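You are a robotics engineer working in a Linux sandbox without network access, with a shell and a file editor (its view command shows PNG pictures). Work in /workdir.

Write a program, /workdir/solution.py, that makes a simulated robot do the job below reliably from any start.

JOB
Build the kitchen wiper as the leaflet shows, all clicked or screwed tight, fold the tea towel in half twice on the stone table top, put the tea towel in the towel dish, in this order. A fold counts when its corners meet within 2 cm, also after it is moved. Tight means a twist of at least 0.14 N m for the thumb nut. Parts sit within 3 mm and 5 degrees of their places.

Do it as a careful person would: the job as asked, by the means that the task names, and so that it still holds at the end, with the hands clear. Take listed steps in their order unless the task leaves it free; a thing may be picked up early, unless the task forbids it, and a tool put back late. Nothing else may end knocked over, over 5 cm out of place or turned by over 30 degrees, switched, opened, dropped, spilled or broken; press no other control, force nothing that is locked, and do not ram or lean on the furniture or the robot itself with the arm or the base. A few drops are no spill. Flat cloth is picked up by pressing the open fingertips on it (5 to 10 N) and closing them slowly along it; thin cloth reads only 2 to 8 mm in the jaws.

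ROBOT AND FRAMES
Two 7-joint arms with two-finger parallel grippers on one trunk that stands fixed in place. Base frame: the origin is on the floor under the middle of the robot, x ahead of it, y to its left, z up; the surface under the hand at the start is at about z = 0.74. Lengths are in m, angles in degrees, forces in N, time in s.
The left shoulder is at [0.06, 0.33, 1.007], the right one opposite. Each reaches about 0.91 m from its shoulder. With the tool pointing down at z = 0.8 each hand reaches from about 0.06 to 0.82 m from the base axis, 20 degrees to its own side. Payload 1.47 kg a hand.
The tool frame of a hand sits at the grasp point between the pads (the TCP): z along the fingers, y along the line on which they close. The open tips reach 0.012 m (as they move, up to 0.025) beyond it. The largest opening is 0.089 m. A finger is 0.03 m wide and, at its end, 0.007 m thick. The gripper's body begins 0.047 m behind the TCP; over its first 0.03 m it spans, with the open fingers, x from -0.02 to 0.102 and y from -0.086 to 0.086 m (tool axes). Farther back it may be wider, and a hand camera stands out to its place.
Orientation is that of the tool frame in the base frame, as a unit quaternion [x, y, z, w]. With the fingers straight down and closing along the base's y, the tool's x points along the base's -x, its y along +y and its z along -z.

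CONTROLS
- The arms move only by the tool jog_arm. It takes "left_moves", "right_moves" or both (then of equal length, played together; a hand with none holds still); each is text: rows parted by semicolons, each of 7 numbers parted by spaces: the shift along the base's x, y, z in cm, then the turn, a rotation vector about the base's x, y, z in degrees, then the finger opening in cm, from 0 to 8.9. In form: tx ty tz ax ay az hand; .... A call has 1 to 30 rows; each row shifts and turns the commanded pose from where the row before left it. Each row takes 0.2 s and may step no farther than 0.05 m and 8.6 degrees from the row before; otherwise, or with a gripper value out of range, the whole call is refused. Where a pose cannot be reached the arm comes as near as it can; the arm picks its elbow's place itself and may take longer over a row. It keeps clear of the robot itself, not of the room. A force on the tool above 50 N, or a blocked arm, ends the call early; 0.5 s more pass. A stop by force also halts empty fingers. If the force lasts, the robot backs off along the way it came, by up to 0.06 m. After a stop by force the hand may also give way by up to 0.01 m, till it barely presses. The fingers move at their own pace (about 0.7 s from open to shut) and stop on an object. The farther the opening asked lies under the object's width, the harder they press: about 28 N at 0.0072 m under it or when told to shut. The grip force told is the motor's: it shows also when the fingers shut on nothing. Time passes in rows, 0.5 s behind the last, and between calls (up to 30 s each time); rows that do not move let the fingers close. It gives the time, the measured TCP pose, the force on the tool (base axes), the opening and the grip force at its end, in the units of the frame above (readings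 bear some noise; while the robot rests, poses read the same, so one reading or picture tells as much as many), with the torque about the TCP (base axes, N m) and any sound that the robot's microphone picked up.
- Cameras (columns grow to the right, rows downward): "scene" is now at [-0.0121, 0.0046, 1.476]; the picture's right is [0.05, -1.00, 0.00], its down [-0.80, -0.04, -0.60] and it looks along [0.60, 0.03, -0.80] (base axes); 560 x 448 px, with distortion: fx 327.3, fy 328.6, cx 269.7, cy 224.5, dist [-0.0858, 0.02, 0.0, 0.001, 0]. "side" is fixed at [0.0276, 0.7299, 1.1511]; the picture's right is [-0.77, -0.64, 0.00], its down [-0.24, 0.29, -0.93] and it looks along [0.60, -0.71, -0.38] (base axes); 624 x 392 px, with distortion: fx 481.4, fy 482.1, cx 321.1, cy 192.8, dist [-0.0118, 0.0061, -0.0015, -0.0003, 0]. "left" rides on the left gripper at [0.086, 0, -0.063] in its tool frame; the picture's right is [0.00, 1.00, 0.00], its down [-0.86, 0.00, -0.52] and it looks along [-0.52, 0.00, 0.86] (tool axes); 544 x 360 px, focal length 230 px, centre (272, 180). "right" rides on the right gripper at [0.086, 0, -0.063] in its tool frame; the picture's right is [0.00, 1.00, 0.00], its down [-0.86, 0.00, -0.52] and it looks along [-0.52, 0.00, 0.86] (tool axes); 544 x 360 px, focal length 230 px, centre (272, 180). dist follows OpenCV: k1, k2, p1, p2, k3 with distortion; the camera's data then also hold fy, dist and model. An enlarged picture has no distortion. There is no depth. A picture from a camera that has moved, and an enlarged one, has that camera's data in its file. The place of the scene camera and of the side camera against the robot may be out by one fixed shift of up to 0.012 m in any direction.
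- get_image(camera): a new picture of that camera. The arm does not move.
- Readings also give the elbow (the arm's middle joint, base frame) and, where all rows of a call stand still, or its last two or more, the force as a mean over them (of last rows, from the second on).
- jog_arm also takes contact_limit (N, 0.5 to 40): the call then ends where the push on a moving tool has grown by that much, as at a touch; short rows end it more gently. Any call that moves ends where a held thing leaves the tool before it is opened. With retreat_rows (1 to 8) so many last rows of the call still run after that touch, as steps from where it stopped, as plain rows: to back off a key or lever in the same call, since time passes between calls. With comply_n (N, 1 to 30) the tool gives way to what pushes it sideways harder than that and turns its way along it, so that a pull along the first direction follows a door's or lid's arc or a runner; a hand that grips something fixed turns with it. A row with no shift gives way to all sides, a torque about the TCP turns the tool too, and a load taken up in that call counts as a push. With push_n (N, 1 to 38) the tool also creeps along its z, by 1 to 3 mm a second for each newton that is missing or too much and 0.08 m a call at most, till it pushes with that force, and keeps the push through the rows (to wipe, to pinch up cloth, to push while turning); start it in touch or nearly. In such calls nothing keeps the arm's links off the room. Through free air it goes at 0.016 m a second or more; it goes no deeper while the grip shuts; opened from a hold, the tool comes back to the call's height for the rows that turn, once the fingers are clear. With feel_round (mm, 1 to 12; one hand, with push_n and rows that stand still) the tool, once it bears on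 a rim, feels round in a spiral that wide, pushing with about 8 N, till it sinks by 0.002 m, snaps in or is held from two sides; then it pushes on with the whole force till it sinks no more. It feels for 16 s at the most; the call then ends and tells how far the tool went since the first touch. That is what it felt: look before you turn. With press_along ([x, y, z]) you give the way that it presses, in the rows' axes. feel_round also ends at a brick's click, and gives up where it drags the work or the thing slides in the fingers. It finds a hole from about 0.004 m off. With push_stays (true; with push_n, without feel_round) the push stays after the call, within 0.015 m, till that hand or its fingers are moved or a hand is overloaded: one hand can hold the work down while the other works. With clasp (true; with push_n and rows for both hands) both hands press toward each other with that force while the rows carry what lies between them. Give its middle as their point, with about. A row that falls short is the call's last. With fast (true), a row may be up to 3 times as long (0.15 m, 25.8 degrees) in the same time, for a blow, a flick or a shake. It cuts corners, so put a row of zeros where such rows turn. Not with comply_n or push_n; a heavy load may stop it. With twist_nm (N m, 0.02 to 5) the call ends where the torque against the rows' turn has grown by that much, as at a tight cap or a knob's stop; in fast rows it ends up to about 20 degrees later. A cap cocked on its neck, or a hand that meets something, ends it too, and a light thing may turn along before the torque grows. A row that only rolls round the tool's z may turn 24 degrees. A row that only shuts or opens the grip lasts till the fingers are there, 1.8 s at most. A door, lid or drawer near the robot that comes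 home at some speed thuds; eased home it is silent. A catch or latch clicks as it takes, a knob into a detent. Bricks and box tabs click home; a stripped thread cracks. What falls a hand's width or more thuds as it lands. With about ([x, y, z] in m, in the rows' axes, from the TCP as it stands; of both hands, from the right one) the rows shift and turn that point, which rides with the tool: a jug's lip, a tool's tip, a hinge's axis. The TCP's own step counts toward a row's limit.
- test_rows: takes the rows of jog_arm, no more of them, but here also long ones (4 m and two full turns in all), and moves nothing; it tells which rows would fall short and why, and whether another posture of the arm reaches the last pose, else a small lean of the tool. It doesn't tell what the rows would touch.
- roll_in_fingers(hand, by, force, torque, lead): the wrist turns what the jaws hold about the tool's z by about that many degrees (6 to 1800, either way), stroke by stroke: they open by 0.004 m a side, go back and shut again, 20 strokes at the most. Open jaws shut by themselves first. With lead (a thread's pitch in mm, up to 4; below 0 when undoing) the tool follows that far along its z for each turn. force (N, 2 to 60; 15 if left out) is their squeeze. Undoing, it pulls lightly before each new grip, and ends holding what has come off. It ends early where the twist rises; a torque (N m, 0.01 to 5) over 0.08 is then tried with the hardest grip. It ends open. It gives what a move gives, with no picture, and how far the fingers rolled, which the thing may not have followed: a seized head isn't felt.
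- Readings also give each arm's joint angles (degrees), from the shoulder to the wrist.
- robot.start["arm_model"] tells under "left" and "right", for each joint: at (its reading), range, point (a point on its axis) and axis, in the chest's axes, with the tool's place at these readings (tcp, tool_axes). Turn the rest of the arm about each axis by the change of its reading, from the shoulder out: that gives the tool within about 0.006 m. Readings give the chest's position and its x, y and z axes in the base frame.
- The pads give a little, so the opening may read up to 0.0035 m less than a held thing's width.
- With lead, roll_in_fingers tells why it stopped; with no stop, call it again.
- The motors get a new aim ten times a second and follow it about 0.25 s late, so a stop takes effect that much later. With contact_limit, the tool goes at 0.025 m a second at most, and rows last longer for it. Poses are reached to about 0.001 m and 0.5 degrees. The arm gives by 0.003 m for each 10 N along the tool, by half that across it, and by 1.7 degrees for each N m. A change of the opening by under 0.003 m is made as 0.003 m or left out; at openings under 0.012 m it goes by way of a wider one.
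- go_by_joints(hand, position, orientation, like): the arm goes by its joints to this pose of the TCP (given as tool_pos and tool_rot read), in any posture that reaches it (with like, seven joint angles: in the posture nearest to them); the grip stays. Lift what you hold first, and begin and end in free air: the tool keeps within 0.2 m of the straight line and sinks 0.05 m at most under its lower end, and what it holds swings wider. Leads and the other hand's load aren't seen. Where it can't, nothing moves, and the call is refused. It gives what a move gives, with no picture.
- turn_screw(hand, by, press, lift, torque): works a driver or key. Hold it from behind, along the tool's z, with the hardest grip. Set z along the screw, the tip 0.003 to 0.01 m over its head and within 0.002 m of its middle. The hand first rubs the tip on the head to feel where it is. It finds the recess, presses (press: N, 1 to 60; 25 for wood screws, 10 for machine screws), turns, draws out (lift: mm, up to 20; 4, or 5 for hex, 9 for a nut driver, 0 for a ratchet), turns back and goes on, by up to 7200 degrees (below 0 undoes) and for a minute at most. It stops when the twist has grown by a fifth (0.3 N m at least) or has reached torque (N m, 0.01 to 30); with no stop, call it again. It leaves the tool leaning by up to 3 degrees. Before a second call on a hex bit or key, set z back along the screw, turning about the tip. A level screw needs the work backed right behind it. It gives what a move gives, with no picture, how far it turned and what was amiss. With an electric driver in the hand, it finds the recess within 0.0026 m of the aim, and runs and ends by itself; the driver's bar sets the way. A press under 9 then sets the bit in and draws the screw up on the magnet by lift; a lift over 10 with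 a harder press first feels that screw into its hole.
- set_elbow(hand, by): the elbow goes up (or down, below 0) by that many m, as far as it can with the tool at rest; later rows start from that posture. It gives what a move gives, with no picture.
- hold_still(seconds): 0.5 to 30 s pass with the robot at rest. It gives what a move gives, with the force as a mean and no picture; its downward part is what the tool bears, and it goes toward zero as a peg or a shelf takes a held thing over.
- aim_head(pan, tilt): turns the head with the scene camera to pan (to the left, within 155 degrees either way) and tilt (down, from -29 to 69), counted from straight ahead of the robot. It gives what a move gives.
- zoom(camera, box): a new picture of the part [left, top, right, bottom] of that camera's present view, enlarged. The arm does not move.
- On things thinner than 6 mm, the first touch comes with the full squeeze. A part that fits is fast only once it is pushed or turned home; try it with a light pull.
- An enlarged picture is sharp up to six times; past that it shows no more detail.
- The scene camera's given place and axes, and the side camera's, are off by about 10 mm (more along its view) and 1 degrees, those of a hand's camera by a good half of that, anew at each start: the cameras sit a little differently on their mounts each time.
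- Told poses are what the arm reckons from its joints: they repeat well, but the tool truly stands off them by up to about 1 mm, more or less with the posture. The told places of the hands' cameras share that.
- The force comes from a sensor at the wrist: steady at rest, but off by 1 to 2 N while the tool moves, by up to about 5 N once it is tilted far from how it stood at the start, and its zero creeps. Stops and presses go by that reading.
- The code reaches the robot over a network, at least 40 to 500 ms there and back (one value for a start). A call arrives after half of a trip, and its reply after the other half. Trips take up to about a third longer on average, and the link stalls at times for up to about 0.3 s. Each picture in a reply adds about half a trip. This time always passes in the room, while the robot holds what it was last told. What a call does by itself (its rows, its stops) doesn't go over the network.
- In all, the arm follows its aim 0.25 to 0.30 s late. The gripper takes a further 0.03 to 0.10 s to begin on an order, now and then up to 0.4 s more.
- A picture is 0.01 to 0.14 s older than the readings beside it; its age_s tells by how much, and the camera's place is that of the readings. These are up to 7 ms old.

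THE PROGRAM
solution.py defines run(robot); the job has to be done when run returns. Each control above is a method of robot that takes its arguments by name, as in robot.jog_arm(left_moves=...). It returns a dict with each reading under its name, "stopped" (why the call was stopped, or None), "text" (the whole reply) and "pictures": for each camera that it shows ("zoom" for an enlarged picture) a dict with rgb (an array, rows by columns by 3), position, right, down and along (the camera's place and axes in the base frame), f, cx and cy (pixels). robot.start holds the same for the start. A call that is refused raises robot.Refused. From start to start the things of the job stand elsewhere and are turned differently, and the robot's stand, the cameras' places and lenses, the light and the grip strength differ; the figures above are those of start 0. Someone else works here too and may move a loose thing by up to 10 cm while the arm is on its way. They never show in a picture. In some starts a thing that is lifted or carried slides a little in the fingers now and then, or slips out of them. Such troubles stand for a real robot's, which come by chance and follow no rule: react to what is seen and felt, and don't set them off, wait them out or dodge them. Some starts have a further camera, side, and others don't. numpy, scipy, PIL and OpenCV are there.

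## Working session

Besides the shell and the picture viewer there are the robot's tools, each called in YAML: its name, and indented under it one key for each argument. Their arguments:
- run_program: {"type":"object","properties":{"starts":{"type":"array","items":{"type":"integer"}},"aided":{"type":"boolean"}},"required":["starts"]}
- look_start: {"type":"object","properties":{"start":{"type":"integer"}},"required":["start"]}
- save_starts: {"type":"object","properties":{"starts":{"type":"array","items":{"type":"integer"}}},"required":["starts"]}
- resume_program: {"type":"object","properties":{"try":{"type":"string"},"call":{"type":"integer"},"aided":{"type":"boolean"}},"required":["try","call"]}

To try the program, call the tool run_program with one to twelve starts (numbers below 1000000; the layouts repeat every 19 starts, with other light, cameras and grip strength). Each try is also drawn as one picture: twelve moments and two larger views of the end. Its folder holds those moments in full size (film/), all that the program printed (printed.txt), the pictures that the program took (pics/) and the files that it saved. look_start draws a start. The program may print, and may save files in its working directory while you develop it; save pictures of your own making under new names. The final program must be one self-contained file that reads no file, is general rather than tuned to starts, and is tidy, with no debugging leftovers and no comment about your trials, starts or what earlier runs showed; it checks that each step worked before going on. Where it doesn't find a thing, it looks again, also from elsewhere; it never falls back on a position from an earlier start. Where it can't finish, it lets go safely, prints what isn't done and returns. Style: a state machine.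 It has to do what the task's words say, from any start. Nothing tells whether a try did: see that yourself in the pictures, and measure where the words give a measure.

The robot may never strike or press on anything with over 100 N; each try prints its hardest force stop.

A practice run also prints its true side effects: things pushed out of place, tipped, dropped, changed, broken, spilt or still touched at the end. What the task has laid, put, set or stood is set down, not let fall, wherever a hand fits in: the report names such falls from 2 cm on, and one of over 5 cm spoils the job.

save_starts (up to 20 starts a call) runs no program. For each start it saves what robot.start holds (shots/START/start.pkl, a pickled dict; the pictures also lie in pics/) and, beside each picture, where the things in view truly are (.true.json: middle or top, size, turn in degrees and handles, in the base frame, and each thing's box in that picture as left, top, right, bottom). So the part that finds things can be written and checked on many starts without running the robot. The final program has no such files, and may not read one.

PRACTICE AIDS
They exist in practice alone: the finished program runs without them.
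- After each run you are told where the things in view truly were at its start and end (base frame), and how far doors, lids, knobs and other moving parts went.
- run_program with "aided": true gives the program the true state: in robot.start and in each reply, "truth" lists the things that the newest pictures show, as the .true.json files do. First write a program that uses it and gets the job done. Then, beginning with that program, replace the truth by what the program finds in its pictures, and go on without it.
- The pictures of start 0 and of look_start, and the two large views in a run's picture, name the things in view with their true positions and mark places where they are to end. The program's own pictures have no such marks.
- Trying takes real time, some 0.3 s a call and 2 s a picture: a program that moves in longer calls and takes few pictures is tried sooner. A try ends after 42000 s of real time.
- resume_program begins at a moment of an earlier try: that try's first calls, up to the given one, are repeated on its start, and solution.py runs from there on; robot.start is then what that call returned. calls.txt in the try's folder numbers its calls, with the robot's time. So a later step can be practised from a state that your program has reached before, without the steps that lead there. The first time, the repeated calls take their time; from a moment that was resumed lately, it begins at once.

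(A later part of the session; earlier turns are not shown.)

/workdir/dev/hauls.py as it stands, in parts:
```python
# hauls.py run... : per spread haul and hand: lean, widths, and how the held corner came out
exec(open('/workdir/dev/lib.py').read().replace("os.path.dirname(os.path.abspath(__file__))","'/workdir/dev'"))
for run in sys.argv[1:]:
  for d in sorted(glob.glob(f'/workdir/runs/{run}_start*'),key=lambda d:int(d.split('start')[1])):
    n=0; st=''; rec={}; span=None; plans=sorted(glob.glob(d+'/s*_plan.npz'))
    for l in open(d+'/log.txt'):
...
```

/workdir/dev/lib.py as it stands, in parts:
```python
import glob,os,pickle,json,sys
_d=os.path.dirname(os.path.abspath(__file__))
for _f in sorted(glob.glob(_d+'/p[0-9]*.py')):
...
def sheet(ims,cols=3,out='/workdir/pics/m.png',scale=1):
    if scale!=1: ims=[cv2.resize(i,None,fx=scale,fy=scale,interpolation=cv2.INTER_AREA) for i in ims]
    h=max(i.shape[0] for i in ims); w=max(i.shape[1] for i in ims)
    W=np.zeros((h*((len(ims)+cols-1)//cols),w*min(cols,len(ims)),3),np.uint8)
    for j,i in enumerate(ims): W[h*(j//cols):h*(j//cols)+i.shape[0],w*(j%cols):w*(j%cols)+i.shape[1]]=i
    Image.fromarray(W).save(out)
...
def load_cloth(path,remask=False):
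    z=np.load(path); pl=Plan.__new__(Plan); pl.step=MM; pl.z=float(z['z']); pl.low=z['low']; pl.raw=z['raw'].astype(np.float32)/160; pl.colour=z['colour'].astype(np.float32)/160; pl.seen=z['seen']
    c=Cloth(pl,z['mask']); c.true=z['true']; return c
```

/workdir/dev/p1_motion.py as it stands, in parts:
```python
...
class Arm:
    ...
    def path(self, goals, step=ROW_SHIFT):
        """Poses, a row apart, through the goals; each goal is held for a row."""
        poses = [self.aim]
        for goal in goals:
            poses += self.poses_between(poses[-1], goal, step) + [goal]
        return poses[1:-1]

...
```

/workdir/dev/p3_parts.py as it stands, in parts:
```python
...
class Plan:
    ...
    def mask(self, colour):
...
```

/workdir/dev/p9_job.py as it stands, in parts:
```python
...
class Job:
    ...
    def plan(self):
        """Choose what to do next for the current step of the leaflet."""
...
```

```bash
cd /workdir/runs; sed -n '44,58p;238,250p' 067_start11/log.txt | cut -c1-130; sed -n '842,851p' 067_start11/log.txt | cut -c1-330; grep -h 'passed its limit' 06[3-7]*/log.txt | cut -c1-150
```

```text
dish [(array([ 0.4761, -0.4596,  0.74  ]), 161, 0.79)]
   rubber strip [0.2991 0.1619 0.74  ] -100.6 1.0 [([0.296, 0.163, 0.746], -101.0, 0)]
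   clamp bar [0.603  0.1661 0.74  ] -65.0 0.97 [([0.604, 0.166, 0.744], -65.0, 0)]
   wiper handle [0.3157 0.4012 0.74  ] -101.1 0.97 [([0.409, 0.383, 0.754], -101.0, 0)]
   black button [0.4908 0.1596 0.74  ] 20.6 1.0 [([0.492, 0.16, 0.745], -23.0, 0)]
   black button [0.5095 0.0601 0.74  ] 9.0 1.0 [([0.511, 0.061, 0.745], -73.0, 0)]
   black button [0.4118 0.4679 0.74  ] 0.2 1.0 [([0.414, 0.467, 0.745], -115.0, 0)]
   black button [0.4702 0.5334 0.74  ] -36.9 1.0 [([0.472, 0.532, 0.745], -167.0, 0)]
   thumb nut [0.5985 0.3954 0.74  ] -1.7 1.0 [([0.599, 0.395, 0.746], 157.0, 0)]
   thumb nut [0.6353 0.3449 0.74  ] -1.2 1.0 [([0.636, 0.345, 0.746], -17.0, 0)]
   grip pad [0.4643 0.1134 0.74  ] 58.6 1.0 [([0.466, 0.115, 0.745], -112.0, 0)]
   grip pad [ 0.4584 -0.0127  0.74  ] 1.8 1.0 [([0.46, -0.01, 0.745], -85.0, 0)]
   hanging eyelet [0.3879 0.1687 0.74  ] -0.4 1.0 [([0.39, 0.168, 0.749], 163.0, 0)]
   wiper head [0.3751 0.0161 0.74  ] 88.1 0.0 [([0.376, 0.017, 0.757], -92.0, 0)]
CHECKPOINT 39 plan
155 t256.3 jog_ l 23  [0.3601 0.4191 1.08  ] y-20.0 l0.1 F [-0.4 -0.3 -0.2] Tz -0.01 g 0.0888 0.1 J-55/27 stops so far: 1, the har
156 zoom left [0, 0, 299, 252]
157 zoom left [245, 0, 544, 252]
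158 zoom left [120, 119, 424, 360]
   wiper handle [0.2867 0.2742 0.74  ] -82.0 1.0 [([0.381, 0.288, 0.754], -82.0, 0)]
   black button [0.4122 0.4666 0.74  ] 2.9 1.0 [([0.413, 0.467, 0.745], -115.0, 0)]
   black button [0.4704 0.5321 0.74  ] -1.4 1.0 [([0.472, 0.532, 0.745], -167.0, 0)]
   thumb nut [0.5981 0.3945 0.74  ] -32.2 1.0 [([0.599, 0.395, 0.746], 157.0, 0)]
   thumb nut [0.635  0.3446 0.74  ] -0.3 1.0 [([0.636, 0.345, 0.746], -17.0, 0)]
   grip pad [0.4654 0.1142 0.74  ] -40.7 1.0 [([0.466, 0.115, 0.745], -112.0, 0)]
   grip pad [ 0.4599 -0.0107  0.74  ] 46.0 0.96 [([0.46, -0.01, 0.745], -85.0, 0)]
   hanging eyelet [0.3885 0.168  0.74  ] -2.2 1.0 [([0.39, 0.168, 0.749], 163.0, 0)]
   wiper [0.3783 0.0172 0.74  ] 87.5 0.0 []
RESULT seen [ 0.518 -0.014] open 0.84/0.85 merits [(0.94, 1.2), (0.85, 1.6), (0.93, 1.4), (0.87, 3.5)] edges 4 true [254, 253, 287, 314, 389, 397] top 19
  slack [2.7, 44.3, -1.6, 71.0, 49.5, 43.0] [0.85, 0.93, 0.87, 0.94]
STATE smooth_towel 12 
  slack [2.7, 44.3, -1.6, 71.0, 49.5, 43.0] [0.85, 0.93, 0.87, 0.94]
586 t942.9 jog_ r 17  [ 0.3997 -0.1324  0.821 ] y-149.9 l0.1 F [ 1.  -0.2  0. ] Tz -0.04 g 0.0 22.0 J-14/44 stops so far: 1, the hardest at 50 N
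587 zoom right [65, 0, 500, 288]
  hover 0.0
588 t946.8 jog_ l 20  [ 0.5334 -0.0892  0.8372] y140.3 l16.3 F [-4.9  2.8  2.3] Tz -0.24 g 0.0 18.3 J14/30 stops so far: 2, the hardest at 56 N | stopped in row 16 (right hand): the force on the tool passed its limit at 56 N (the readings are from after the stop) (hand on the other arm); the commanded pose is now the measured on
SETBACK the left hand did not get where it was sent
CHECKPOINT 588 recover
136 t222.4 jog_ l 30  [0.403  0.3174 0.7887] y-129.2 l0.3 F [-0.6  0.4  1.1] Tz 0.01 g 0.016 20.5 J-51/54 stops so far: 1, the hardest at 50 N | stopp
588 t946.8 jog_ l 20  [ 0.5334 -0.0892  0.8372] y140.3 l16.3 F [-4.9  2.8  2.3] Tz -0.24 g 0.0 18.3 J14/30 stops so far: 2, the hardest at 56 N | stop
```

```bash
cd /workdir/runs; for d in 063_start{0,7,8,15,18} 066_start{3,5,6,18} 067_start{6,11,12,16,20,32,33}; do echo -n "$d "; awk '/^STATE/{s=$2} /^LAY (landed|hang)/{l=$0; sub(/^LAY /,"",l); sub(/ z .*/,"",l); gsub(/\. /," ",l); gsub(/  +/," ",l); if($2=="landed"&&s=="stow_towel")printf "%s: %s ",substr(s,1,4),l; else printf "%s%s ",substr($2,1,1),$4; f=1} /^  size/&&f{gsub(/[][]/,""); printf "(%.0f %.0f %.0f %.0f) ",$2,$3,$4,$5; f=0} END{print ""}' $d/log.txt; done; grep RESULT 067_start33/log.txt | tail -1
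```

```text
063_start0 h19 l10 (127 181 129 180) h20 stow: landed max 13 ahead [-155 -160 -155 -153.] side [65 57 68 67.] (128 184 127 181) 
063_start7 h12 l8 (127 171 125 167) h13 stow: landed max 7 ahead [-154 -150 -156 -156.] side [58 57 56 55.] (124 167 126 168) 
063_start8 h20 l12 (125 181 128 179) h23 stow: landed max 16 ahead [-151 -157 -154 -154.] side [70 56 65 65.] (128 181 126 183) 
063_start15 h26 l8 (127 181 129 178) h27 stow: landed max 17 ahead [-149 -159 -154 -150.] side [68 55 68 65.] (120 184 127 177) 
063_start18 h21 l8 (127 183 125 179) h34 stow: landed max 12 ahead [-154 -158 -154 -150.] side [67 61 68 68.] (129 186 127 178) 
066_start3 h19 l6 (126 170 130 170) h18 stow: landed max 15 ahead [-154 -152 -154 -161.] side [66 66 70 57.] (129 174 122 168) 
066_start5 h20 l11 (124 176 129 167) h25 stow: landed max 18 ahead [-159 -151 -149 -161.] side [55 57 63 50.] (2094 2030 49 26) 
066_start6 h16 l9 (127 180 129 178) h19 stow: landed max 13 ahead [-157 -161 -158 -154.] side [70 58 66 64.] (127 181 122 178) 
066_start18 h13 l13 (128 174 136 166) h21 l9 (128 172 130 168) h19 stow: landed max 6 ahead [-153 -151 -155 -156.] side [59 60 62 60.] (129 172 125 170) 
067_start6 h27 l9 (129 171 131 167) h28 stow: landed max 12 ahead [-154 -151 -158 -158.] side [69 69 62 59.] (127 172 131 168) 
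067_start11 h16 l5 (125 169 127 170) h16 stow: landed max 12 ahead [-158 -155 -153 -158.] side [65 64 68 57.] (129 175 127 170) 
067_start12 h31 l7 (128 170 128 168) h30 stow: landed max 9 ahead [-153 -149 -155 -156.] side [71 72 69 66.] (129 174 125 169) 
067_start16 h22 l8 (127 170 128 168) h19 stow: landed max 10 ahead [-155 -152 -156 -158.] side [68 67 66 59.] (128 173 128 169) 
067_start20 h20 l10 (123 180 134 178) h16 stow: landed max 11 ahead [-158 -158 -154 -150.] side [51 49 53 52.] (126 184 128 181) 
067_start32 h24 l8 (127 172 126 170) h23 stow: landed max 9 ahead [-153 -149 -154 -157.] side [68 67 62 65.] (129 173 127 171) 
067_start33 h23 l7 (126 180 128 178) h24 stow: landed max 17 ahead [-151 -159 -155 -152.] side [72 58 67 64.] (128 180 130 183) 
RESULT seen [ 0.617 -0.405] open 0.26/0.27 merits [(0.38, 6.5), (0.89, 2.8), (0.84, 4.0)] edges 2 true [17, 5, 10, 8, 7, 11] top 25
```

```bash
cd /workdir/dev; sed -n '1,/^@dataclass/p' p2_vision.py | head -60; cat > /tmp/g.py <<'EOF'
exec(open('/workdir/dev/lib.py').read().replace("os.path.dirname(os.path.abspath(__file__))","'/workdir/dev'"))
for d in sorted(glob.glob('/workdir/runs/06[67]_start*')):
    out=[]
    for f in sorted(glob.glob(d+'/s*_plan.npz')):
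        c=load_cloth(f); r,g,b=np.moveaxis(cv2.blur(c.plan.colour,(3,3)),-1,0); m=ndimage.binary_erosion(c.mask&(b<0.5),iterations=3)
        cols=np.flatnonzero(m.sum(0)>15); q=[(np.median(((g-r)/(g+.1))[:,k][m[:,k]]),np.median(((g-b)/(g+.1))[:,k][m[:,k]])) for k in cols]
        out.append((*np.percentile(q,10,axis=0),c.green[m].mean()))
    if out: print(d[-11:],np.min(out,axis=0).round(2),np.max(out,axis=0).round(2))
c=load_cloth('/workdir/runs/067_start23/s07_plan.npz'); pl=c.plan
sheet([np.clip(pl.colour*200,0,255).astype(np.uint8)[::-1,::-1][250:500],(np.dstack([pl.mask('green'),c.mask,pl.mask('dull')])*255).astype(np.uint8)[::-1,::-1][250:500]],1)
EOF
python3 /tmp/g.py; grep -h '  hover' ../runs/067*/log.txt | awk '{print $2}' | sort -n | tail -22 | tr '\n' ' '
```

```text
# ---------------------------------------------------------------- pictures and outlines

CAMERA_AXES = np.array([[0.0, -0.8565, -0.5162], [1.0, 0.0, 0.0], [0.0, -0.5162, 0.8565]])
NOMINAL_MOUNT = Frame(CAMERA_IN_TOOL, CAMERA_AXES)
NO_ERROR = Frame(np.zeros(3))

# Mixes of red, green and blue that are high on a part and low round it. The table is (1, 1, 1).
RED, YELLOW, BLUE = (1.0, -1.0, 0.0), (0.5, 0.5, -1.0), (-1.2, 0.0, 2.0)
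BRIGHT, DARK, STEEL = (0.33, 0.34, 0.33), (-0.33, -0.34, -0.33), (-1.0, 1.0, 0.0)


def ring(radius, z, x=0.0, y=0.0, count=32):
    """Points of a level circle; lengths in mm."""
    angles = np.linspace(0, 2 * np.pi, count, endpoint=False)
    return np.c_[x + radius * np.cos(angles), y + radius * np.sin(angles), np.full(count, z)] * MM


def turned(profile, x=0.0, y=0.0, count=32):
    """A convex solid of revolution from (radius, height) pairs in mm."""
    return np.vstack([ring(radius, z, x, y, count) for radius, z in profile])


def block(xs, ys, zs):
    """The corners of a box; lengths in mm."""
    return np.array(list(itertools.product(xs, ys, zs)), float) * MM


def gripper_blocks(opening):
    """Boxes round the fingers, their links and the gripper's body, in the tool frame."""
    half, tip = opening / 2 / MM, tip_length(opening) / MM
    blocks = [block((-40, 38), (-45, 45), (-120, -62))]
    for side in (-1, 1):
        blocks.append(block((-16, 16), (side * half, side * (half + 9)), (tip - 60, tip)))
        blocks.append(block((-17, 17), (side * (half + 4), side * (half + 30)), (-70, tip - 40)))
    return blocks


@dataclass
/066_start1 [0.06 0.12 0.87] [0.08 0.19 1.  ]
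066_start11 [0.07 0.16 0.91] [0.08 0.2  1.  ]
066_start13 [0.08 0.11 0.79] [0.1  0.19 1.  ]
066_start14 [0.06 0.12 0.82] [0.08 0.18 1.  ]
066_start17 [0.07 0.14 0.88] [0.08 0.19 1.  ]
066_start18 [0.08 0.14 0.88] [0.09 0.2  1.  ]
/066_start2 [0.06 0.15 0.9 ] [0.07 0.18 1.  ]
/066_start3 [0.06 0.11 0.81] [0.08 0.19 1.  ]
/066_start4 [0.06 0.15 0.88] [0.07 0.21 1.  ]
/066_start5 [0.05 0.18 0.9 ] [0.06 0.21 1.  ]
/066_start6 [0.06 0.16 0.89] [0.08 0.2  1.  ]
/066_start9 [0.05 0.18 0.93] [0.06 0.21 1.  ]
067_start11 [0.07 0.16 0.91] [0.08 0.2  1.  ]
067_start12 [0.06 0.14 0.92] [0.08 0.2  1.  ]
067_start16 [0.08 0.14 0.89] [0.09 0.18 1.  ]
067_start20 [0.05 0.15 0.9 ] [0.06 0.23 1.  ]
067_start21 [0.07 0.15 0.88] [0.08 0.18 1.  ]
067_start23 [0.06 0.15 0.87] [0.08 0.2  1.  ]
067_start32 [0.07 0.1  0.79] [0.09 0.19 1.  ]
067_start33 [0.06 0.14 0.91] [0.07 0.21 1.  ]
/067_start6 [0.06 0.15 0.89] [0.08 0.2  1.  ]
/067_start9 [0.06 0.18 0.94] [0.06 0.22 1.  ]
0.07 0.071 0.072 0.073 0.073 0.073 0.073 0.075 0.078 0.08 0.091 0.105 0.114 0.115 0.136 0.138 0.164 0.168 0.174 0.181 0.186 0.19 
```

View /workdir/pics/m.png

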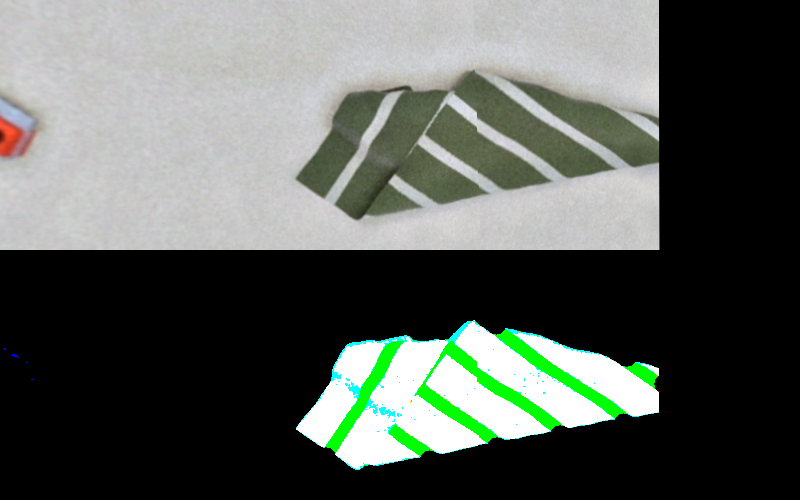

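```bash
cd /workdir/dev; wc -l p*.py; cat p70_cloth.py
```

```text
   101 p0_head.py
   259 p1_motion.py
   248 p2_vision.py
   415 p3_parts.py
   213 p4_bench.py
   252 p5_hands.py
   331 p6_wiper.py
   174 p70_cloth.py
   483 p71_towel.py
   374 p72_fold.py
    79 p8_survey.py
   220 p9_job.py
  3149 total


# ---------------------------------------------------------------- seeing the tea towel

TOWEL_WIDTH, TOWEL_LENGTH = 0.253, 0.358
CLOTH_Z = TABLE_Z + MM


def left_of(direction):
    return np.cross(UP, direction)


def fitted_line(points):
    """A point and the direction of the line along most of the points, and how far they stray from it."""
    x, y, *middle = cv2.fitLine((points[:, :2] / MM).astype(np.float32), cv2.DIST_HUBER, 0.7, 0.01, 0.01)[:, 0]
    point, direction = at_height(np.array(middle) * MM, CLOTH_Z), np.array([x, y, 0.0])
    direction *= np.sign(direction @ (points[-1] - points[0]))
    return point, direction, np.sqrt(np.mean(((points - point) @ left_of(direction)) ** 2))


def crossing(point, direction, other_point, other_direction):
    normal = left_of(other_direction)
    return point + direction * ((other_point - point) @ normal) / (direction @ normal)


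@dataclass(eq=False)
class Corner:
    """A bend in the towel's outline, and the directions in which the outline goes on and back from it.

    `index` is its place on the outline. `merit` tells how much it looks like one of the cloth's own
    corners, and `way` is 1 if the short edge of such a corner follows it on the outline, else -1.
    """

    pos: np.ndarray
    onward: np.ndarray
    backward: np.ndarray
    index: int
    way: int
    merit: float = 0.0

    def inside(self, inset):
        return self.pos + inset * (self.onward + self.backward)


@dataclass(eq=False)
class Edge:
    """A stretch of the outline between two bends, taken for an edge of the cloth or a part of one."""

    ends: tuple
    is_short: bool
    seen_length: float

    @property
    def length(self):
        return TOWEL_WIDTH if self.is_short else TOWEL_LENGTH

    @property
    def flap(self):
        """How far inside this stretch the towel is pinched."""
        return 0.047 if self.is_short else 0.03

    @property
    def depth(self):
        """How far the towel hangs down from this stretch."""
        return math.hypot(TOWEL_WIDTH + TOWEL_LENGTH - self.length, max(0.0, self.length - self.seen_length))

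    @property
    def merit(self):
        """It is best to hang the towel from a whole edge with two real corners, and easiest from its far side."""
        share, skew = self.seen_length / self.length, wrap(bearing(self.ends[1].pos - self.ends[0].pos) - 90)
        return min(share, 1 / share) * (0.4 + sum(math.sqrt(corner.merit) for corner in self.ends)) * (1 - (skew / 400) ** 2)


class Cloth:
    """The towel as seen from above: its outline, a point each mm and anticlockwise, and its free corners."""

    def __init__(self, plan, mask):
        self.plan, self.mask = plan, mask
        self.points = plan.points(mask)
        self.middle, self.area = self.points.mean(axis=0), len(self.points) * plan.step ** 2
        contour = cv2.findContours(mask.astype(np.uint8), cv2.RETR_EXTERNAL, cv2.CHAIN_APPROX_NONE)[0][0][:, 0]
        outline = ndimage.gaussian_filter1d(np.array([plan.point(*pixel) for pixel in contour]), 1.2, 0, mode="wrap")
        if np.cross(outline, np.roll(outline, -1, axis=0))[:, 2].sum() < 0:
            outline = outline[::-1]
        marks = np.cumsum(np.linalg.norm(outline - np.roll(outline, 1, axis=0), axis=1))
        self.outline = np.stack([np.interp(np.arange(0, marks[-1], MM), marks, axis, period=marks[-1])
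                                 for axis in outline.T], axis=1)
        self.green = plan.mask("green") & mask
        self.stripes = ndimage.binary_erosion(mask, iterations=2) & ~self.green
        self.bends = self.find_bends()
        self.corners = [bend for bend in self.bends if bend.merit]
        if self.lies_open > 0.85:
            for corner in self.corners:
                corner.merit /= 1 + (np.linalg.norm(self.box(0.0) - corner.pos, axis=1).min() / 0.03) ** 2
        self.edges = self.find_edges()

    @property
    def lies_open(self):
        return self.area / (TOWEL_WIDTH * TOWEL_LENGTH)

    def along(self, index, first, last):
        """The outline from so many mm after a place on it to so many; below 0 is before it."""
        steps = np.arange(first, last, 1 if last > first else -1)
        return self.outline[(index + steps) % len(self.outline)]

    def length_between(self, first, last):
        count = (last - first) % len(self.outline)
        way = self.outline[np.linspace(first, first + count, count // 20 + 2).astype(int) % len(self.outline)]
        return np.linalg.norm(np.diff(way, axis=0), axis=1).sum()

    def nearest(self, point):
        """The place on the outline that is nearest to a point."""
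        return np.argmin(np.linalg.norm(self.outline - point, axis=1))

    def find_bends(self):
        before, after = (np.roll(self.outline, shift, axis=0) - self.outline for shift in (18, -18))
        angles = np.degrees(np.arctan2(np.cross(after, before)[:, 2], (after * before).sum(axis=1))) % 360
        outer = (angles < 140) & (angles == ndimage.minimum_filter1d(angles, 41, mode="wrap"))
        inner = (angles > 215) & (angles == ndimage.maximum_filter1d(angles, 41, mode="wrap"))
        bends = [max((self.corner_at(index, way) for way in (1, -1)), key=lambda corner: corner.merit)
                 for index in np.flatnonzero(outer | inner)]
        return [bend if bend.merit > 0.3 and angles[bend.index] < 128 else replace(bend, pos=self.outline[bend.index], merit=0.0)
                for bend in bends]

    def corner_at(self, index, way):
        """A real corner is square, sharp and green, and has a stripe a little way from its short edge."""
        short_point, short, short_stray = fitted_line(self.along(index, 6 * way, 42 * way))
        long_point, long, long_stray = fitted_line(self.along(index, -6 * way, -42 * way))
        skew = abs(short @ long)
        pos = crossing(short_point, short, long_point, long) if skew < 0.8 else self.outline[index]
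        grid = pos + np.arange(6, 40)[:, None, None] * MM * short + np.arange(4, 52)[:, None] * MM * long
        green = self.plan.sample(self.green, grid[:, :18]).mean()
        stripe = self.plan.sample(self.stripes, grid[:, 22:]).mean(axis=0).max()
        blunt = max(0.0, distance(pos, self.outline[self.nearest(pos)]) - 0.004)
        flaws = (skew / 0.65) ** 2 + (short_stray ** 2 + long_stray ** 2 + blunt ** 2) / 0.003 ** 2
        return Corner(pos, *(short, long)[::way], index, way, green ** 2 * stripe * math.exp(-flaws))

    def find_edges(self):
        """The stretches from each real corner to the next one, and the smooth stretches between bends."""
        edges = {}
        for bends in (self.bends, self.corners):
            for first, second in zip(bends, bends[1:] + bends[:1]):
                is_short = first.way == 1 if first.merit > second.merit else second.merit > 0 and second.way == -1
                edge = Edge((first, second), is_short, self.length_between(first.index, second.index) + 0.004)
                whole = first.way != second.way and 0.6 < edge.seen_length / edge.length < 1.08
                if edge.seen_length > 0.15 and (whole or bends is self.bends):
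                    edges[edge.ends] = edge
        return list(edges.values())

    def rectangle(self):
        """The four corners of the spread towel; one that is turned in has no merit."""
        box, corners = self.box(0.0), []
        for back, pos, on in zip(np.roll(box, 1, axis=0), box, np.roll(box, -1, axis=0)):
            index, way = self.nearest(pos), 1 if distance(on, pos) < distance(back, pos) else -1
            is_filled = (self.outline[index] - pos) @ unit(self.middle - pos) < 0.006
            guess = Corner(pos, unit(on - pos), unit(back - pos), index, way, 0.1 * is_filled)
            found = [corner for corner in self.corners if corner.way == way and distance(corner.pos, pos) < 0.12]
            corners.append(max([guess, *found], key=lambda corner: corner.merit))
        return corners

    def border(self, point, direction):
        """Where the way from a point on the towel leaves it."""
        way = point + np.arange(0, 0.4, MM / 2)[:, None] * direction
        return way[np.argmin(self.plan.sample(self.mask, way))]

    def box(self, side):
        """The corners of the four straight lines round a folded towel, anticlockwise from the ends of one side."""
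        middle, _, angle = cv2.minAreaRect((self.outline[:, :2] / MM).astype(np.float32))
        lines = []
        for turn in (-90, 0, 90, 180):
            outwards = heading(side + wrap(angle - side, 90) + turn)
            out, along = ((self.outline - at_height(middle, 0) * MM) @ axis for axis in (outwards, left_of(outwards)))
            lines.append(fitted_line(self.outline[(out > 0) & (abs(along) < 0.75 * abs(along).max())])[:2])
        return np.array([crossing(*line, *next_line) for line, next_line in zip(lines, lines[1:] + lines[:1])])
```

```bash
cd /workdir/dev; cat p71_towel.py
```

```text
# ---------------------------------------------------------------- handling cloth

NO_LEAN = np.zeros(3)
ARM_GAP, MAKE_ROOM, CLOTH_HOVER = 0.135, (0, 9, 18, 27), 0.055
PINCH_OPENING, PINCH_FORCE, PITCHES = 0.035, 8, (0, 7, -7, 14, -14)
LANDING = 0.007
HANG, HAUL_TILT, TUFT_HEIGHT = 0.23, 30, 0.014


def fingertips(opening):
    """The corners of the fingers' ends, in the tool frame."""
    half = opening / 2 / MM + 7
    return block((-15, 15), (-half, half), (tip_length(opening) / MM,))


def tip_of(tool, opening=0.0):
    """The middle of the fingertips, at the height of their lowest edge."""
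    tips = tool.world(fingertips(opening))
    return at_height(tips.mean(axis=0), tips[:, 2].min())


def tip_frame(tip, yaw, lean=NO_LEAN, opening=0.0):
    tool = tool_frame(np.zeros(3), yaw, lean)
    return tool.shifted(tip - tip_of(tool, opening))


def reaching(arm, tip, yaw, lean, least=0):
    """The pose with shut fingertips at a point, leant outwards as far as the arm needs it; else None."""
    for extra in range(least, 50, 3):
        pose = tip_frame(tip, yaw, lean + lean_towards(arm.azimuth(tip), extra))
        if can_take(arm, pose):
            return pose
        if arm.spare_reach(pose) == -1:
            break
    return None


def arms_gap(stage):
    """The distance between the two arms' middle lines when they have these poses."""
    balls = [arm.balls(pose) for arm, pose in stage.items()]
    return spatial.distance.cdist(*balls).min() if len(balls) == 2 else np.inf


@dataclass
class Pinch:
    """Where and how a hand gathers a ridge of cloth; the ridge runs along `yaw`."""

    arm: Arm
    tip: np.ndarray
    yaw: float
    pitch: float
    opening: float

    @property
    def pose(self):
        return tip_frame(self.tip, self.yaw, lean_towards(self.yaw, self.pitch), self.opening)

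    @property
    def cost(self):
        return abs(self.pitch) / 10 + abs(self.arm.roll(self.pose) - 180) / 90


def near_first(pinches):
    return sorted(pinches, key=lambda pinch: pinch.tip[0])


@dataclass
class Hold:
    """One hand or two on an edge or a crease of the towel.

    A stage of its way is (x, y, z, line, span, tilt): the middle between the fingertips, the bearing
    from the first hand to the second, their distance, and the fingers' lean to the left of that line.
    """

    pinches: list
    line: float
    span: float
    drop: float
    slack: float = 0.0
    crosswise: bool = False

    @property
    def arms(self):
        return [pinch.arm for pinch in self.pinches]

    @property
    def start(self):
        tips = [pinch.tip for pinch in self.pinches]
        return np.array([*np.mean(tips, axis=0) + 0.03 * UP, self.line, min(distance(tips[0], tips[-1]), self.span), 0.0])

    def poses(self, stage):
        """The hands' poses at a stage, or None if they cannot take it. The nearer one leans out of the other arm's way."""
        line, span, tilt = stage[3:]
        splay = np.clip((0.16 - span) / 0.003, 0, 20) * (len(self.pinches) - 1)
        for room in MAKE_ROOM:
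            poses = {}
            for pinch, side in zip(self.pinches, (-1, 1)):
                yaw = line + 90 * self.crosswise + 180 * round((pinch.yaw - self.line - 90 * self.crosswise) / 180)
                offset, lean = side * span / 2 * heading(line), lean_towards(line + 90, tilt) + lean_towards(line, -side * splay)
                poses[pinch.arm] = reaching(pinch.arm, stage[:3] + offset, yaw, lean, room * (offset[0] < 0))
            if not all(poses.values()):
                break
            if arms_gap(poses) > ARM_GAP:
                return poses
        return None

    def way(self, *stages):
        """The poses at short steps through the stages."""
        yield self.poses(stages[0])
        for start, end in zip(stages, stages[1:]):
            count = math.ceil(max(np.linalg.norm((end - start)[:3]) / 0.06, *abs(end - start)[[3, 5]] / 15, 1))
            yield from map(self.poses, np.linspace(start, end, count + 1)[1:])


@dataclass
class Lay:
    """A way to lay hanging cloth down: the hands move along `course` and finish at `end`.

    With `outside`, the cloth is first let down beside the table, at that x, so that the table's edge
    strokes it flat. The pinches, which lie `flap` from the cloth's edge, are then unrolled at the end.
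    """

    hold: Hold
    end: np.ndarray
    course: float
    line: float
    tilt: float = 0.0
    outside: float = None
    flap: float = 0.0

    @property
    def unrolls(self):
        return self.outside is not None

    @property
    def unrolling(self):
        return (self.flap + 0.012) * heading(self.course)

    @property
    def hanging(self):
        """Where the hands are when the cloth hangs free."""
        hold, ahead = self.hold, heading(self.course)
        if self.unrolls:
            run = (self.end[..., :1] - self.outside + hold.span / 2 * abs(ahead[1])) / ahead[0]
            return self.end - run * ahead + (hold.drop + 0.05) * UP
        return self.end - (hold.drop + 0.045) * ahead + (hold.drop + 0.015) * UP

    def stages(self, span):
        """From hanging free to landed; a last step back lays the flap beyond the fingers out ahead."""
        if self.unrolls:
            beyond = self.end + (self.flap - 0.02) * (heading(self.course) + 1.15 * UP)
            way = [self.hanging - 0.15 * UP, beyond, self.end - 0.003 * UP]
        else:
            way = [(self.hanging + self.end) / 2, self.end]
        stages = [np.array([*middle, self.line, span, 0.0]) for middle in (self.hanging, *way)]
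        stages[-1][5] = self.tilt * np.sign(wrap(self.line - self.course))
        return stages

    def may_reach(self):
        """For each of many ends, whether the hands' distances from their shoulders leave a chance."""
        hold, chance = self.hold, True
        landing = (self.end + self.unrolling, 0.715) if self.unrolls else (self.end, 0.85)
        for (arm, side), (middles, farthest) in itertools.product(zip(hold.arms, (-1, 1)), (landing, (self.hanging, 0.88))):
            reach = np.hypot(*(middles + side * hold.span / 2 * heading(self.line) - arm.shoulder)[:, :2].T)
            chance &= (NEAREST < reach) & (reach < farthest)
        return chance

    def lands_upright(self):
        poses = self.hold.poses(self.stages(self.hold.span)[-1])
        return all(pose.tilt < 0.5 and can_take(arm, pose.shifted(self.unrolling))
                   for arm, pose in poses.items())

    @property
    def lift(self):
        start = self.hold.start
        hanging = self.stages(start[4])[0]
        risen = start + 0.2 * (hanging - start)
        risen[2] = min(hanging[2], start[2] + 0.15)
        return [start, risen, hanging]

    def footprint(self, width):
        """Points on the place where the cloth will lie."""
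        along, across = np.meshgrid(np.linspace(-self.hold.drop, 0.03 + 1.6 * self.flap, 16),
                                    np.linspace(-width / 2, width / 2, 16))
        return Frame.level(self.end, self.course).world(np.c_[along.ravel(), across.ravel(), 0 * along.ravel()])


@dataclass
class Haul:
    """A way to lay hanging layers down so that they do not fan out.

    They are let down beside the table, at `outside` along x, and then drawn up over its edge
    along `course`, with the fingertips at `height`. The hand leans the way that it pulls.
    """

    hold: Hold
    outside: float
    end: np.ndarray
    course: float
    line: float
    height: float

    @property
    def stages(self):
        """From hanging free to landed."""
        ahead, tilt = heading(self.course), HAUL_TILT * np.sign(wrap(self.line - self.course))
        beside = at_height(self.end - (self.end[0] - self.outside) / ahead[0] * ahead, TABLE_Z)
        arrived = at_height(self.end - 0.6 * (TABLE_Z + self.height - self.end[2]) * ahead, TABLE_Z + self.height)
        return [np.array([*tip, self.line, 0.0, tilt])
                for tip in (beside + HANG * UP, beside + self.height * UP, arrived, self.end)]

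    @property
    def lift(self):
        start, risen = self.hold.start, self.hold.start
        risen[2] = TABLE_Z + HANG
        return [start, risen, self.stages[0]]

    @property
    def way(self):
        return self.hold.way(*self.lift, *self.stages[1:])

    @property
    def cost(self):
        """It is best to turn the hand little, and to keep the wrist far from the ends of its turn."""
        strain = max(abs(arm.roll(pose) - 180) for stage in self.way for arm, pose in stage.items())
        return strain + abs(self.line - self.hold.line) / 2


class ClothHands:
    """Pinches, slides, hangs and lays down cloth."""

    def __init__(self, hands):
        self.hands, self.bench, self.body = hands, hands.bench, hands.body
        self.cloth = None
        self.obstacles = None
        self.holders = []
        self.false_alarm = False
        self.pitches = PITCHES

    def is_free(self, stage, opening=0.0):
        """Whether the hands keep clear of each other and of the things on the table."""
        return bool(stage) and arms_gap(stage) > ARM_GAP and all(
            hand_gaps(pose, opening, self.obstacles).min() > 0.008 for pose in stage.values())

    def is_passable(self, way):
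        before = None
        for stage in way:
            if not self.is_free(stage) or (before and any(
                    abs(arm.roll(stage[arm]) - arm.roll(before[arm])) > 90 for arm in stage)):
                return False
            before = stage
        return True

    def pinches(self, arm, tip, ridge, pitches=(), opening=PINCH_OPENING, z=CLOTH_Z):
        """The ways in which a hand can pinch at a place, with its camera to either side."""
        found = []
        for turn, sign in ((0, 1), (180, -1)):
            ways = (Pinch(arm, at_height(tip, z), ridge + turn, sign * pitch, opening) for pitch in pitches or self.pitches)
            found += itertools.islice((way for way in ways if can_take(arm, way.pose.raised(CLOTH_HOVER))
                                       and self.is_free({arm: way.pose}, opening)), 1)
        return sorted(found, key=lambda pinch: pinch.cost)

    def pairs(self, tips, ridges):
        """The ways in which the two hands can pinch at two places, best first."""
        pairs = [pair for arms in (self.body.arms, self.body.arms[::-1])
                 for pair in itertools.product(*map(self.pinches, arms, tips, ridges)) if self.aside(*near_first(pair))]
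        return sorted(pairs, key=lambda pair: sum(pinch.cost - 10 * pinch.tip[1] * pinch.arm.shoulder[1] for pinch in pair))

    @staticmethod
    def aside(pinch, other):
        """The pose in which a hand that has pinched leaves room for the other one, or None."""
        tilt = np.clip((0.24 - distance(pinch.tip, other.tip)) / 0.003, 0, 30)
        lean = lean_towards(pinch.yaw, pinch.pitch) + lean_towards(bearing(other.tip - pinch.tip), tilt)
        poses = (reaching(pinch.arm, pinch.tip + 0.008 * UP, pinch.yaw, lean, room) for room in MAKE_ROOM)
        return next((pose for pose in poses if pose and all(
            arms_gap({pinch.arm: pose, other.arm: other.pose.raised(height)}) > ARM_GAP for height in (0, CLOTH_HOVER))), None)

    def hover(self, arm, pose, opening, alone):
        """Bring a hand over the towel, and make sure that the towel still lies as it was seen."""
        self.hands.go(arm, pose.raised(CLOTH_HOVER), opening, alone)
        cloth, place = self.cloth, at_height(tip_of(pose, opening), CLOTH_Z)
        plan = Plan(self.hands.eyes[arm].look([place], 0.09), place - 0.08, place + 0.08, cloth.plan.z, 2 * MM,
                    self.bench.blinds)
        steep = plan.seen & (plan.slant < 1.2)
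        points, green = plan.points(steep), plan.mask("green")[steep]
        inside = cloth.plan.sample(ndimage.binary_erosion(cloth.green, iterations=4), points)
        outside = ~cloth.plan.sample(ndimage.binary_dilation(cloth.mask, iterations=6), points)
        mismatch = np.mean((inside & ~green) | (outside & green))
        log("  hover", round(mismatch, 3))
        if mismatch > 0.14 and not self.false_alarm:
            self.false_alarm = True
            raise Lost("the towel seems to have been moved")

    def touch_down(self, arm, pose, force, thickness=0.012):
        if arm.lower(pose.raised(-0.005), force) > thickness + 0.005:
            raise Lost("the fingers met something on their way to the towel")

    def pinch(self, pinch):
        """Pinch up the cloth. Fingers that slide over it try again wider and harder, and next time more upright."""
        arm = pinch.arm
        self.gather(pinch, PINCH_FORCE)
        if not arm.holds_something or arm.reading("finger_force") < 12:
            arm.stay(opening=arm.width + 0.012)
            arm.move(arm.aim.raised(0.015))
            self.gather(replace(pinch, opening=pinch.opening + 0.01), 10)
        self.pitches = PITCHES if arm.holds_something else PITCHES[:3]
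        self.check_grip([arm], "did not pinch up the towel")

    def gather(self, pinch, force):
        """Press both fingertips evenly on the cloth and shut them along it."""
        arm = pinch.arm
        arm.reach(pinch.pose.raised(0.015), opening=pinch.opening)
        arm.stay(2)
        idle_force, idle_torque = arm.force, arm.torque
        self.touch_down(arm, pinch.pose, 3)
        arm.push(force)
        for _ in range(4):
            tip, load = tip_of(arm.aim, pinch.opening), arm.force - idle_force
            torque = arm.torque - idle_torque - np.cross(tip - arm.aim.pos, load)
            uneven = torque @ heading(pinch.yaw) / max(load[2], 1) / (pinch.opening / 2 + 0.0035)
            log("  uneven", round(uneven, 2), (tip - pinch.tip) * 1000)
            if abs(uneven) < 0.45:
                break
            turn = turn_by(0.7 * np.clip(uneven, -1, 1) * heading(pinch.yaw))
            arm.move(Frame(tip + turn @ (arm.aim.pos - tip), turn @ arm.aim.axes), push_n=force)
            arm.stay(2, push_n=force)
        arm.shut_slowly(force)
        arm.back_off(0.006)

    def grip_ridge(self, pinch):
        """Put the open fingers round a standing ridge, just over the cloth, and shut them."""
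        arm = pinch.arm
        arm.reach(pinch.pose.raised(0.025), opening=pinch.opening)
        if arm.lower(pinch.pose, 5) > 0.005:
            raise Lost("the fingers met something on their way to the towel")
        arm.stay(opening=0.0)
        self.check_grip([arm], "missed the ridge of the towel")

    def scoop(self, pinch, outwards):
        """Hold folded cloth down with one finger, and fold its crease up against that finger with the other."""
        arm = pinch.arm
        tool = tool_frame(np.zeros(3), pinch.yaw, lean_towards(pinch.yaw, pinch.pitch) + lean_towards(outwards + 180, 4))
        side = -np.sign(tool.axes[:, 1] @ heading(outwards))
        openings = np.arange(pinch.opening, 0.0115, -0.004)
        poses = [tool.shifted(pinch.tip - tool.world([0, side * opening / 2, tip_length(opening)]))
                 for opening in [*openings, 0.006, 0.006]]
        self.hover(arm, poses[0], pinch.opening, alone=True)
        arm.reach(poses[0].raised(0.02))
        self.touch_down(arm, poses[0], 3)
        poses = [pose.raised(arm.pose.pos[2] - poses[0].pos[2]) for pose in poses[1:]]
        self.body.call("jog_arm", **{f"{arm.side}_moves": arm.rows(poses, [*openings, 0.0])})
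        arm.aim, arm.opening = poses[-1], 0.0
        self.check_grip([arm], "did not scoop up the towel")

    def take(self, hold):
        """Make the pinches of a hold, one hand after the other."""
        first, *others = near_first(hold.pinches)
        self.hover(first.arm, first.pose, first.opening, alone=True)
        self.pinch(first)
        for second in others:
            first.arm.move(self.aside(first, second), step=0.01)
            self.hands.go(second.arm, second.pose.raised(CLOTH_HOVER), second.opening, alone=False)
            self.pinch(second)

    def check_grip(self, arms, failure="lost the towel"):
        for arm in arms:
            if not arm.holds_something:
                raise Lost(f"the {arm.side} hand {failure}")
            if arm not in self.holders:
                self.holders.append(arm)

    def follow(self, hold, stages, step):
        way = [stage for stage in hold.way(*stages) if stage]
        stopped = self.body.move_together(way, step)["stopped"]
        self.check_grip(hold.arms)
        if stopped or any(np.linalg.norm(arm.pose.pos - goal.pos) > 0.012 for arm, goal in way[-1].items()):
            for arm in hold.arms:
                arm.aim = arm.pose
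            raise Setback("the towel did not get where it was carried")

    def stretch(self, hold, stage):
        """Draw the hands apart until the cloth between them is taut; returns their distance."""
        taut = stage.copy()
        taut[4] = hold.span + hold.slack + 0.008
        self.body.play({arm: [arm.aim] * 2 for arm in hold.arms})
        self.body.move_together([hold.poses(taut) or hold.poses(stage)], 0.001, contact_limit=1.5)
        self.check_grip(hold.arms)
        span = distance(*(tip_of(arm.pose) for arm in hold.arms))
        log("  span", round(span, 4), round(hold.span, 4))
        return span

    def hang_and_lay(self, lay):
        hold = lay.hold
        self.follow(hold, lay.lift, 0.025)
        span = self.stretch(hold, lay.lift[-1]) if len(hold.pinches) == 2 else 0.0
        shot(self.body, "hang")
        self.follow(hold, lay.stages(span), 0.012)
        shot(self.body, "laid")

    def hang_and_haul(self, haul):
        hold, (arm,) = haul.hold, haul.hold.arms
        self.follow(hold, haul.lift, 0.02)
        arm.stay(5)
        gaps(self.body, "hang", haul)
        self.follow(hold, haul.stages[:2], 0.025)
        shot(self.body, "beside")
        self.follow(hold, haul.stages[1:3], 0.012)
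        gaps(self.body, "hauled", haul)
        if arm.lower(hold.poses(haul.stages[3])[arm], 4, 0.012) > 0.008:
            raise Lost("the fingers met something where the towel was to lie")
        gaps(self.body, "landed", haul)

    def unroll(self, lay):
        """Undo the pinches: press on the cloth, and open the fingers while they draw it on."""
        arms, self.holders = lay.hold.arms, []
        for arm in arms:
            arm.lower(arm.aim.raised(-0.008), 2)
        self.body.play({arm: [arm.aim] * 2 for arm in arms}, push_n=5)
        shares = np.linspace(0, 1, 9)[1:]
        openings = list(np.interp(shares, (0.125, 1), (0.013, PINCH_OPENING + 0.006)))
        moves = {f"{arm.side}_moves": arm.rows([arm.aim.shifted(share * lay.unrolling) for share in shares], openings)
                 for arm in arms}
        self.body.call("jog_arm", push_n=5, **moves)
        for arm in arms:
            arm.aim, arm.opening = arm.pose, openings[-1]
        shot(self.body, "unrolled")
        for arm in arms:
            arm.back_off(0.04)

    def release(self):
        """Open the fingers a little and draw them off the cloth along their length."""
        arms, self.holders = self.holders, []
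        for arm in arms:
            arm.opening = arm.width + 0.012
        self.body.play({arm: [arm.aim] for arm in arms})
        for back, up in ((0.035, 0.0), (0.0, 0.03)):
            self.body.move_together([{arm: arm.aim.shifted(up * UP - back * arm.aim.axes[:, 2]) for arm in arms}], 0.01)

    def put_down(self):
        """Lay whatever the hands still hold of the towel on the table, and let go of it."""
        arms = self.holders
        if not arms:
            return
        tip = np.mean([tip_of(arm.aim) for arm in arms], axis=0)
        if tip[2] > TABLE_Z + 0.03 or tip[0] < self.bench.front:
            over = np.array([self.bench.front + 0.1, np.clip(tip[1], -0.1, 0.1), max(tip[2], TABLE_Z + 0.07)])
            shifts = [at_height(tip, over[2]) - tip, over - tip]
            self.body.move_together([{arm: arm.aim.shifted(shift) for arm in arms} for shift in shifts], 0.02)
            shift = np.array([0.15, 0.0, TABLE_Z + TUFT_HEIGHT - over[2]])
            self.body.move_together([{arm: arm.aim.shifted(shift) for arm in arms}], 0.012, contact_limit=5)
        self.release()

    def presses(self, arm, start, end, turn=0.0):
        """The poses with which shut fingers can slide cloth from one place to another and turn it, with their costs."""
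        found = []
        for roll, tilt in itertools.product((180, 120, 240), (0, 15, 30)):
            yaw, lean = arm.azimuth(start) + roll, lean_towards(arm.azimuth(start), tilt)
            poses = [tip_frame(at_height(start, CLOTH_Z), yaw, lean), tip_frame(at_height(end, CLOTH_Z), yaw + turn, lean)]
            if all(can_take(arm, pose.raised(CLOTH_HOVER)) and self.is_free({arm: pose}) for pose in poses):
                found.append((tilt + abs(roll - 180) / 10, arm, *poses))
        return found if min(start[0], end[0]) > self.bench.front + 0.005 else []

    def slide(self, *strokes, thickness=0.012):
        """Slide places on the towel over the table, each from a start to an end; returns whether the hands can."""
        ways = [way for arms in (self.body.arms, self.body.arms[::-1])
                for way in itertools.product(*(self.presses(arm, *stroke) for arm, stroke in zip(arms, strokes)))
                if arms_gap({arm: pose for _, arm, pose, _ in way}) > ARM_GAP + 0.02]
        if not ways:
            return False
        way = min(ways, key=lambda way: sum(cost + 50 * distance(pose.pos, arm.shoulder) for cost, arm, pose, _ in way))
        for index, (_, arm, start, _) in enumerate(way):
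            self.hover(arm, start, 0.0, alone=index == 0)
        for _, arm, start, _ in way:
            arm.reach(start.raised(thickness + 0.003))
            self.touch_down(arm, start, 2, thickness)
        self.body.play({arm: [arm.aim] * 2 for _, arm, _, _ in way}, push_n=4)
        self.body.move_together([{arm: end.shifted(arm.aim.pos - start.pos) for _, arm, start, end in way}],
                                0.004 if len(way) == 2 else 0.01, push_n=4)
        for _, arm, _, _ in way:
            arm.back_off(0.04)
        return True
```

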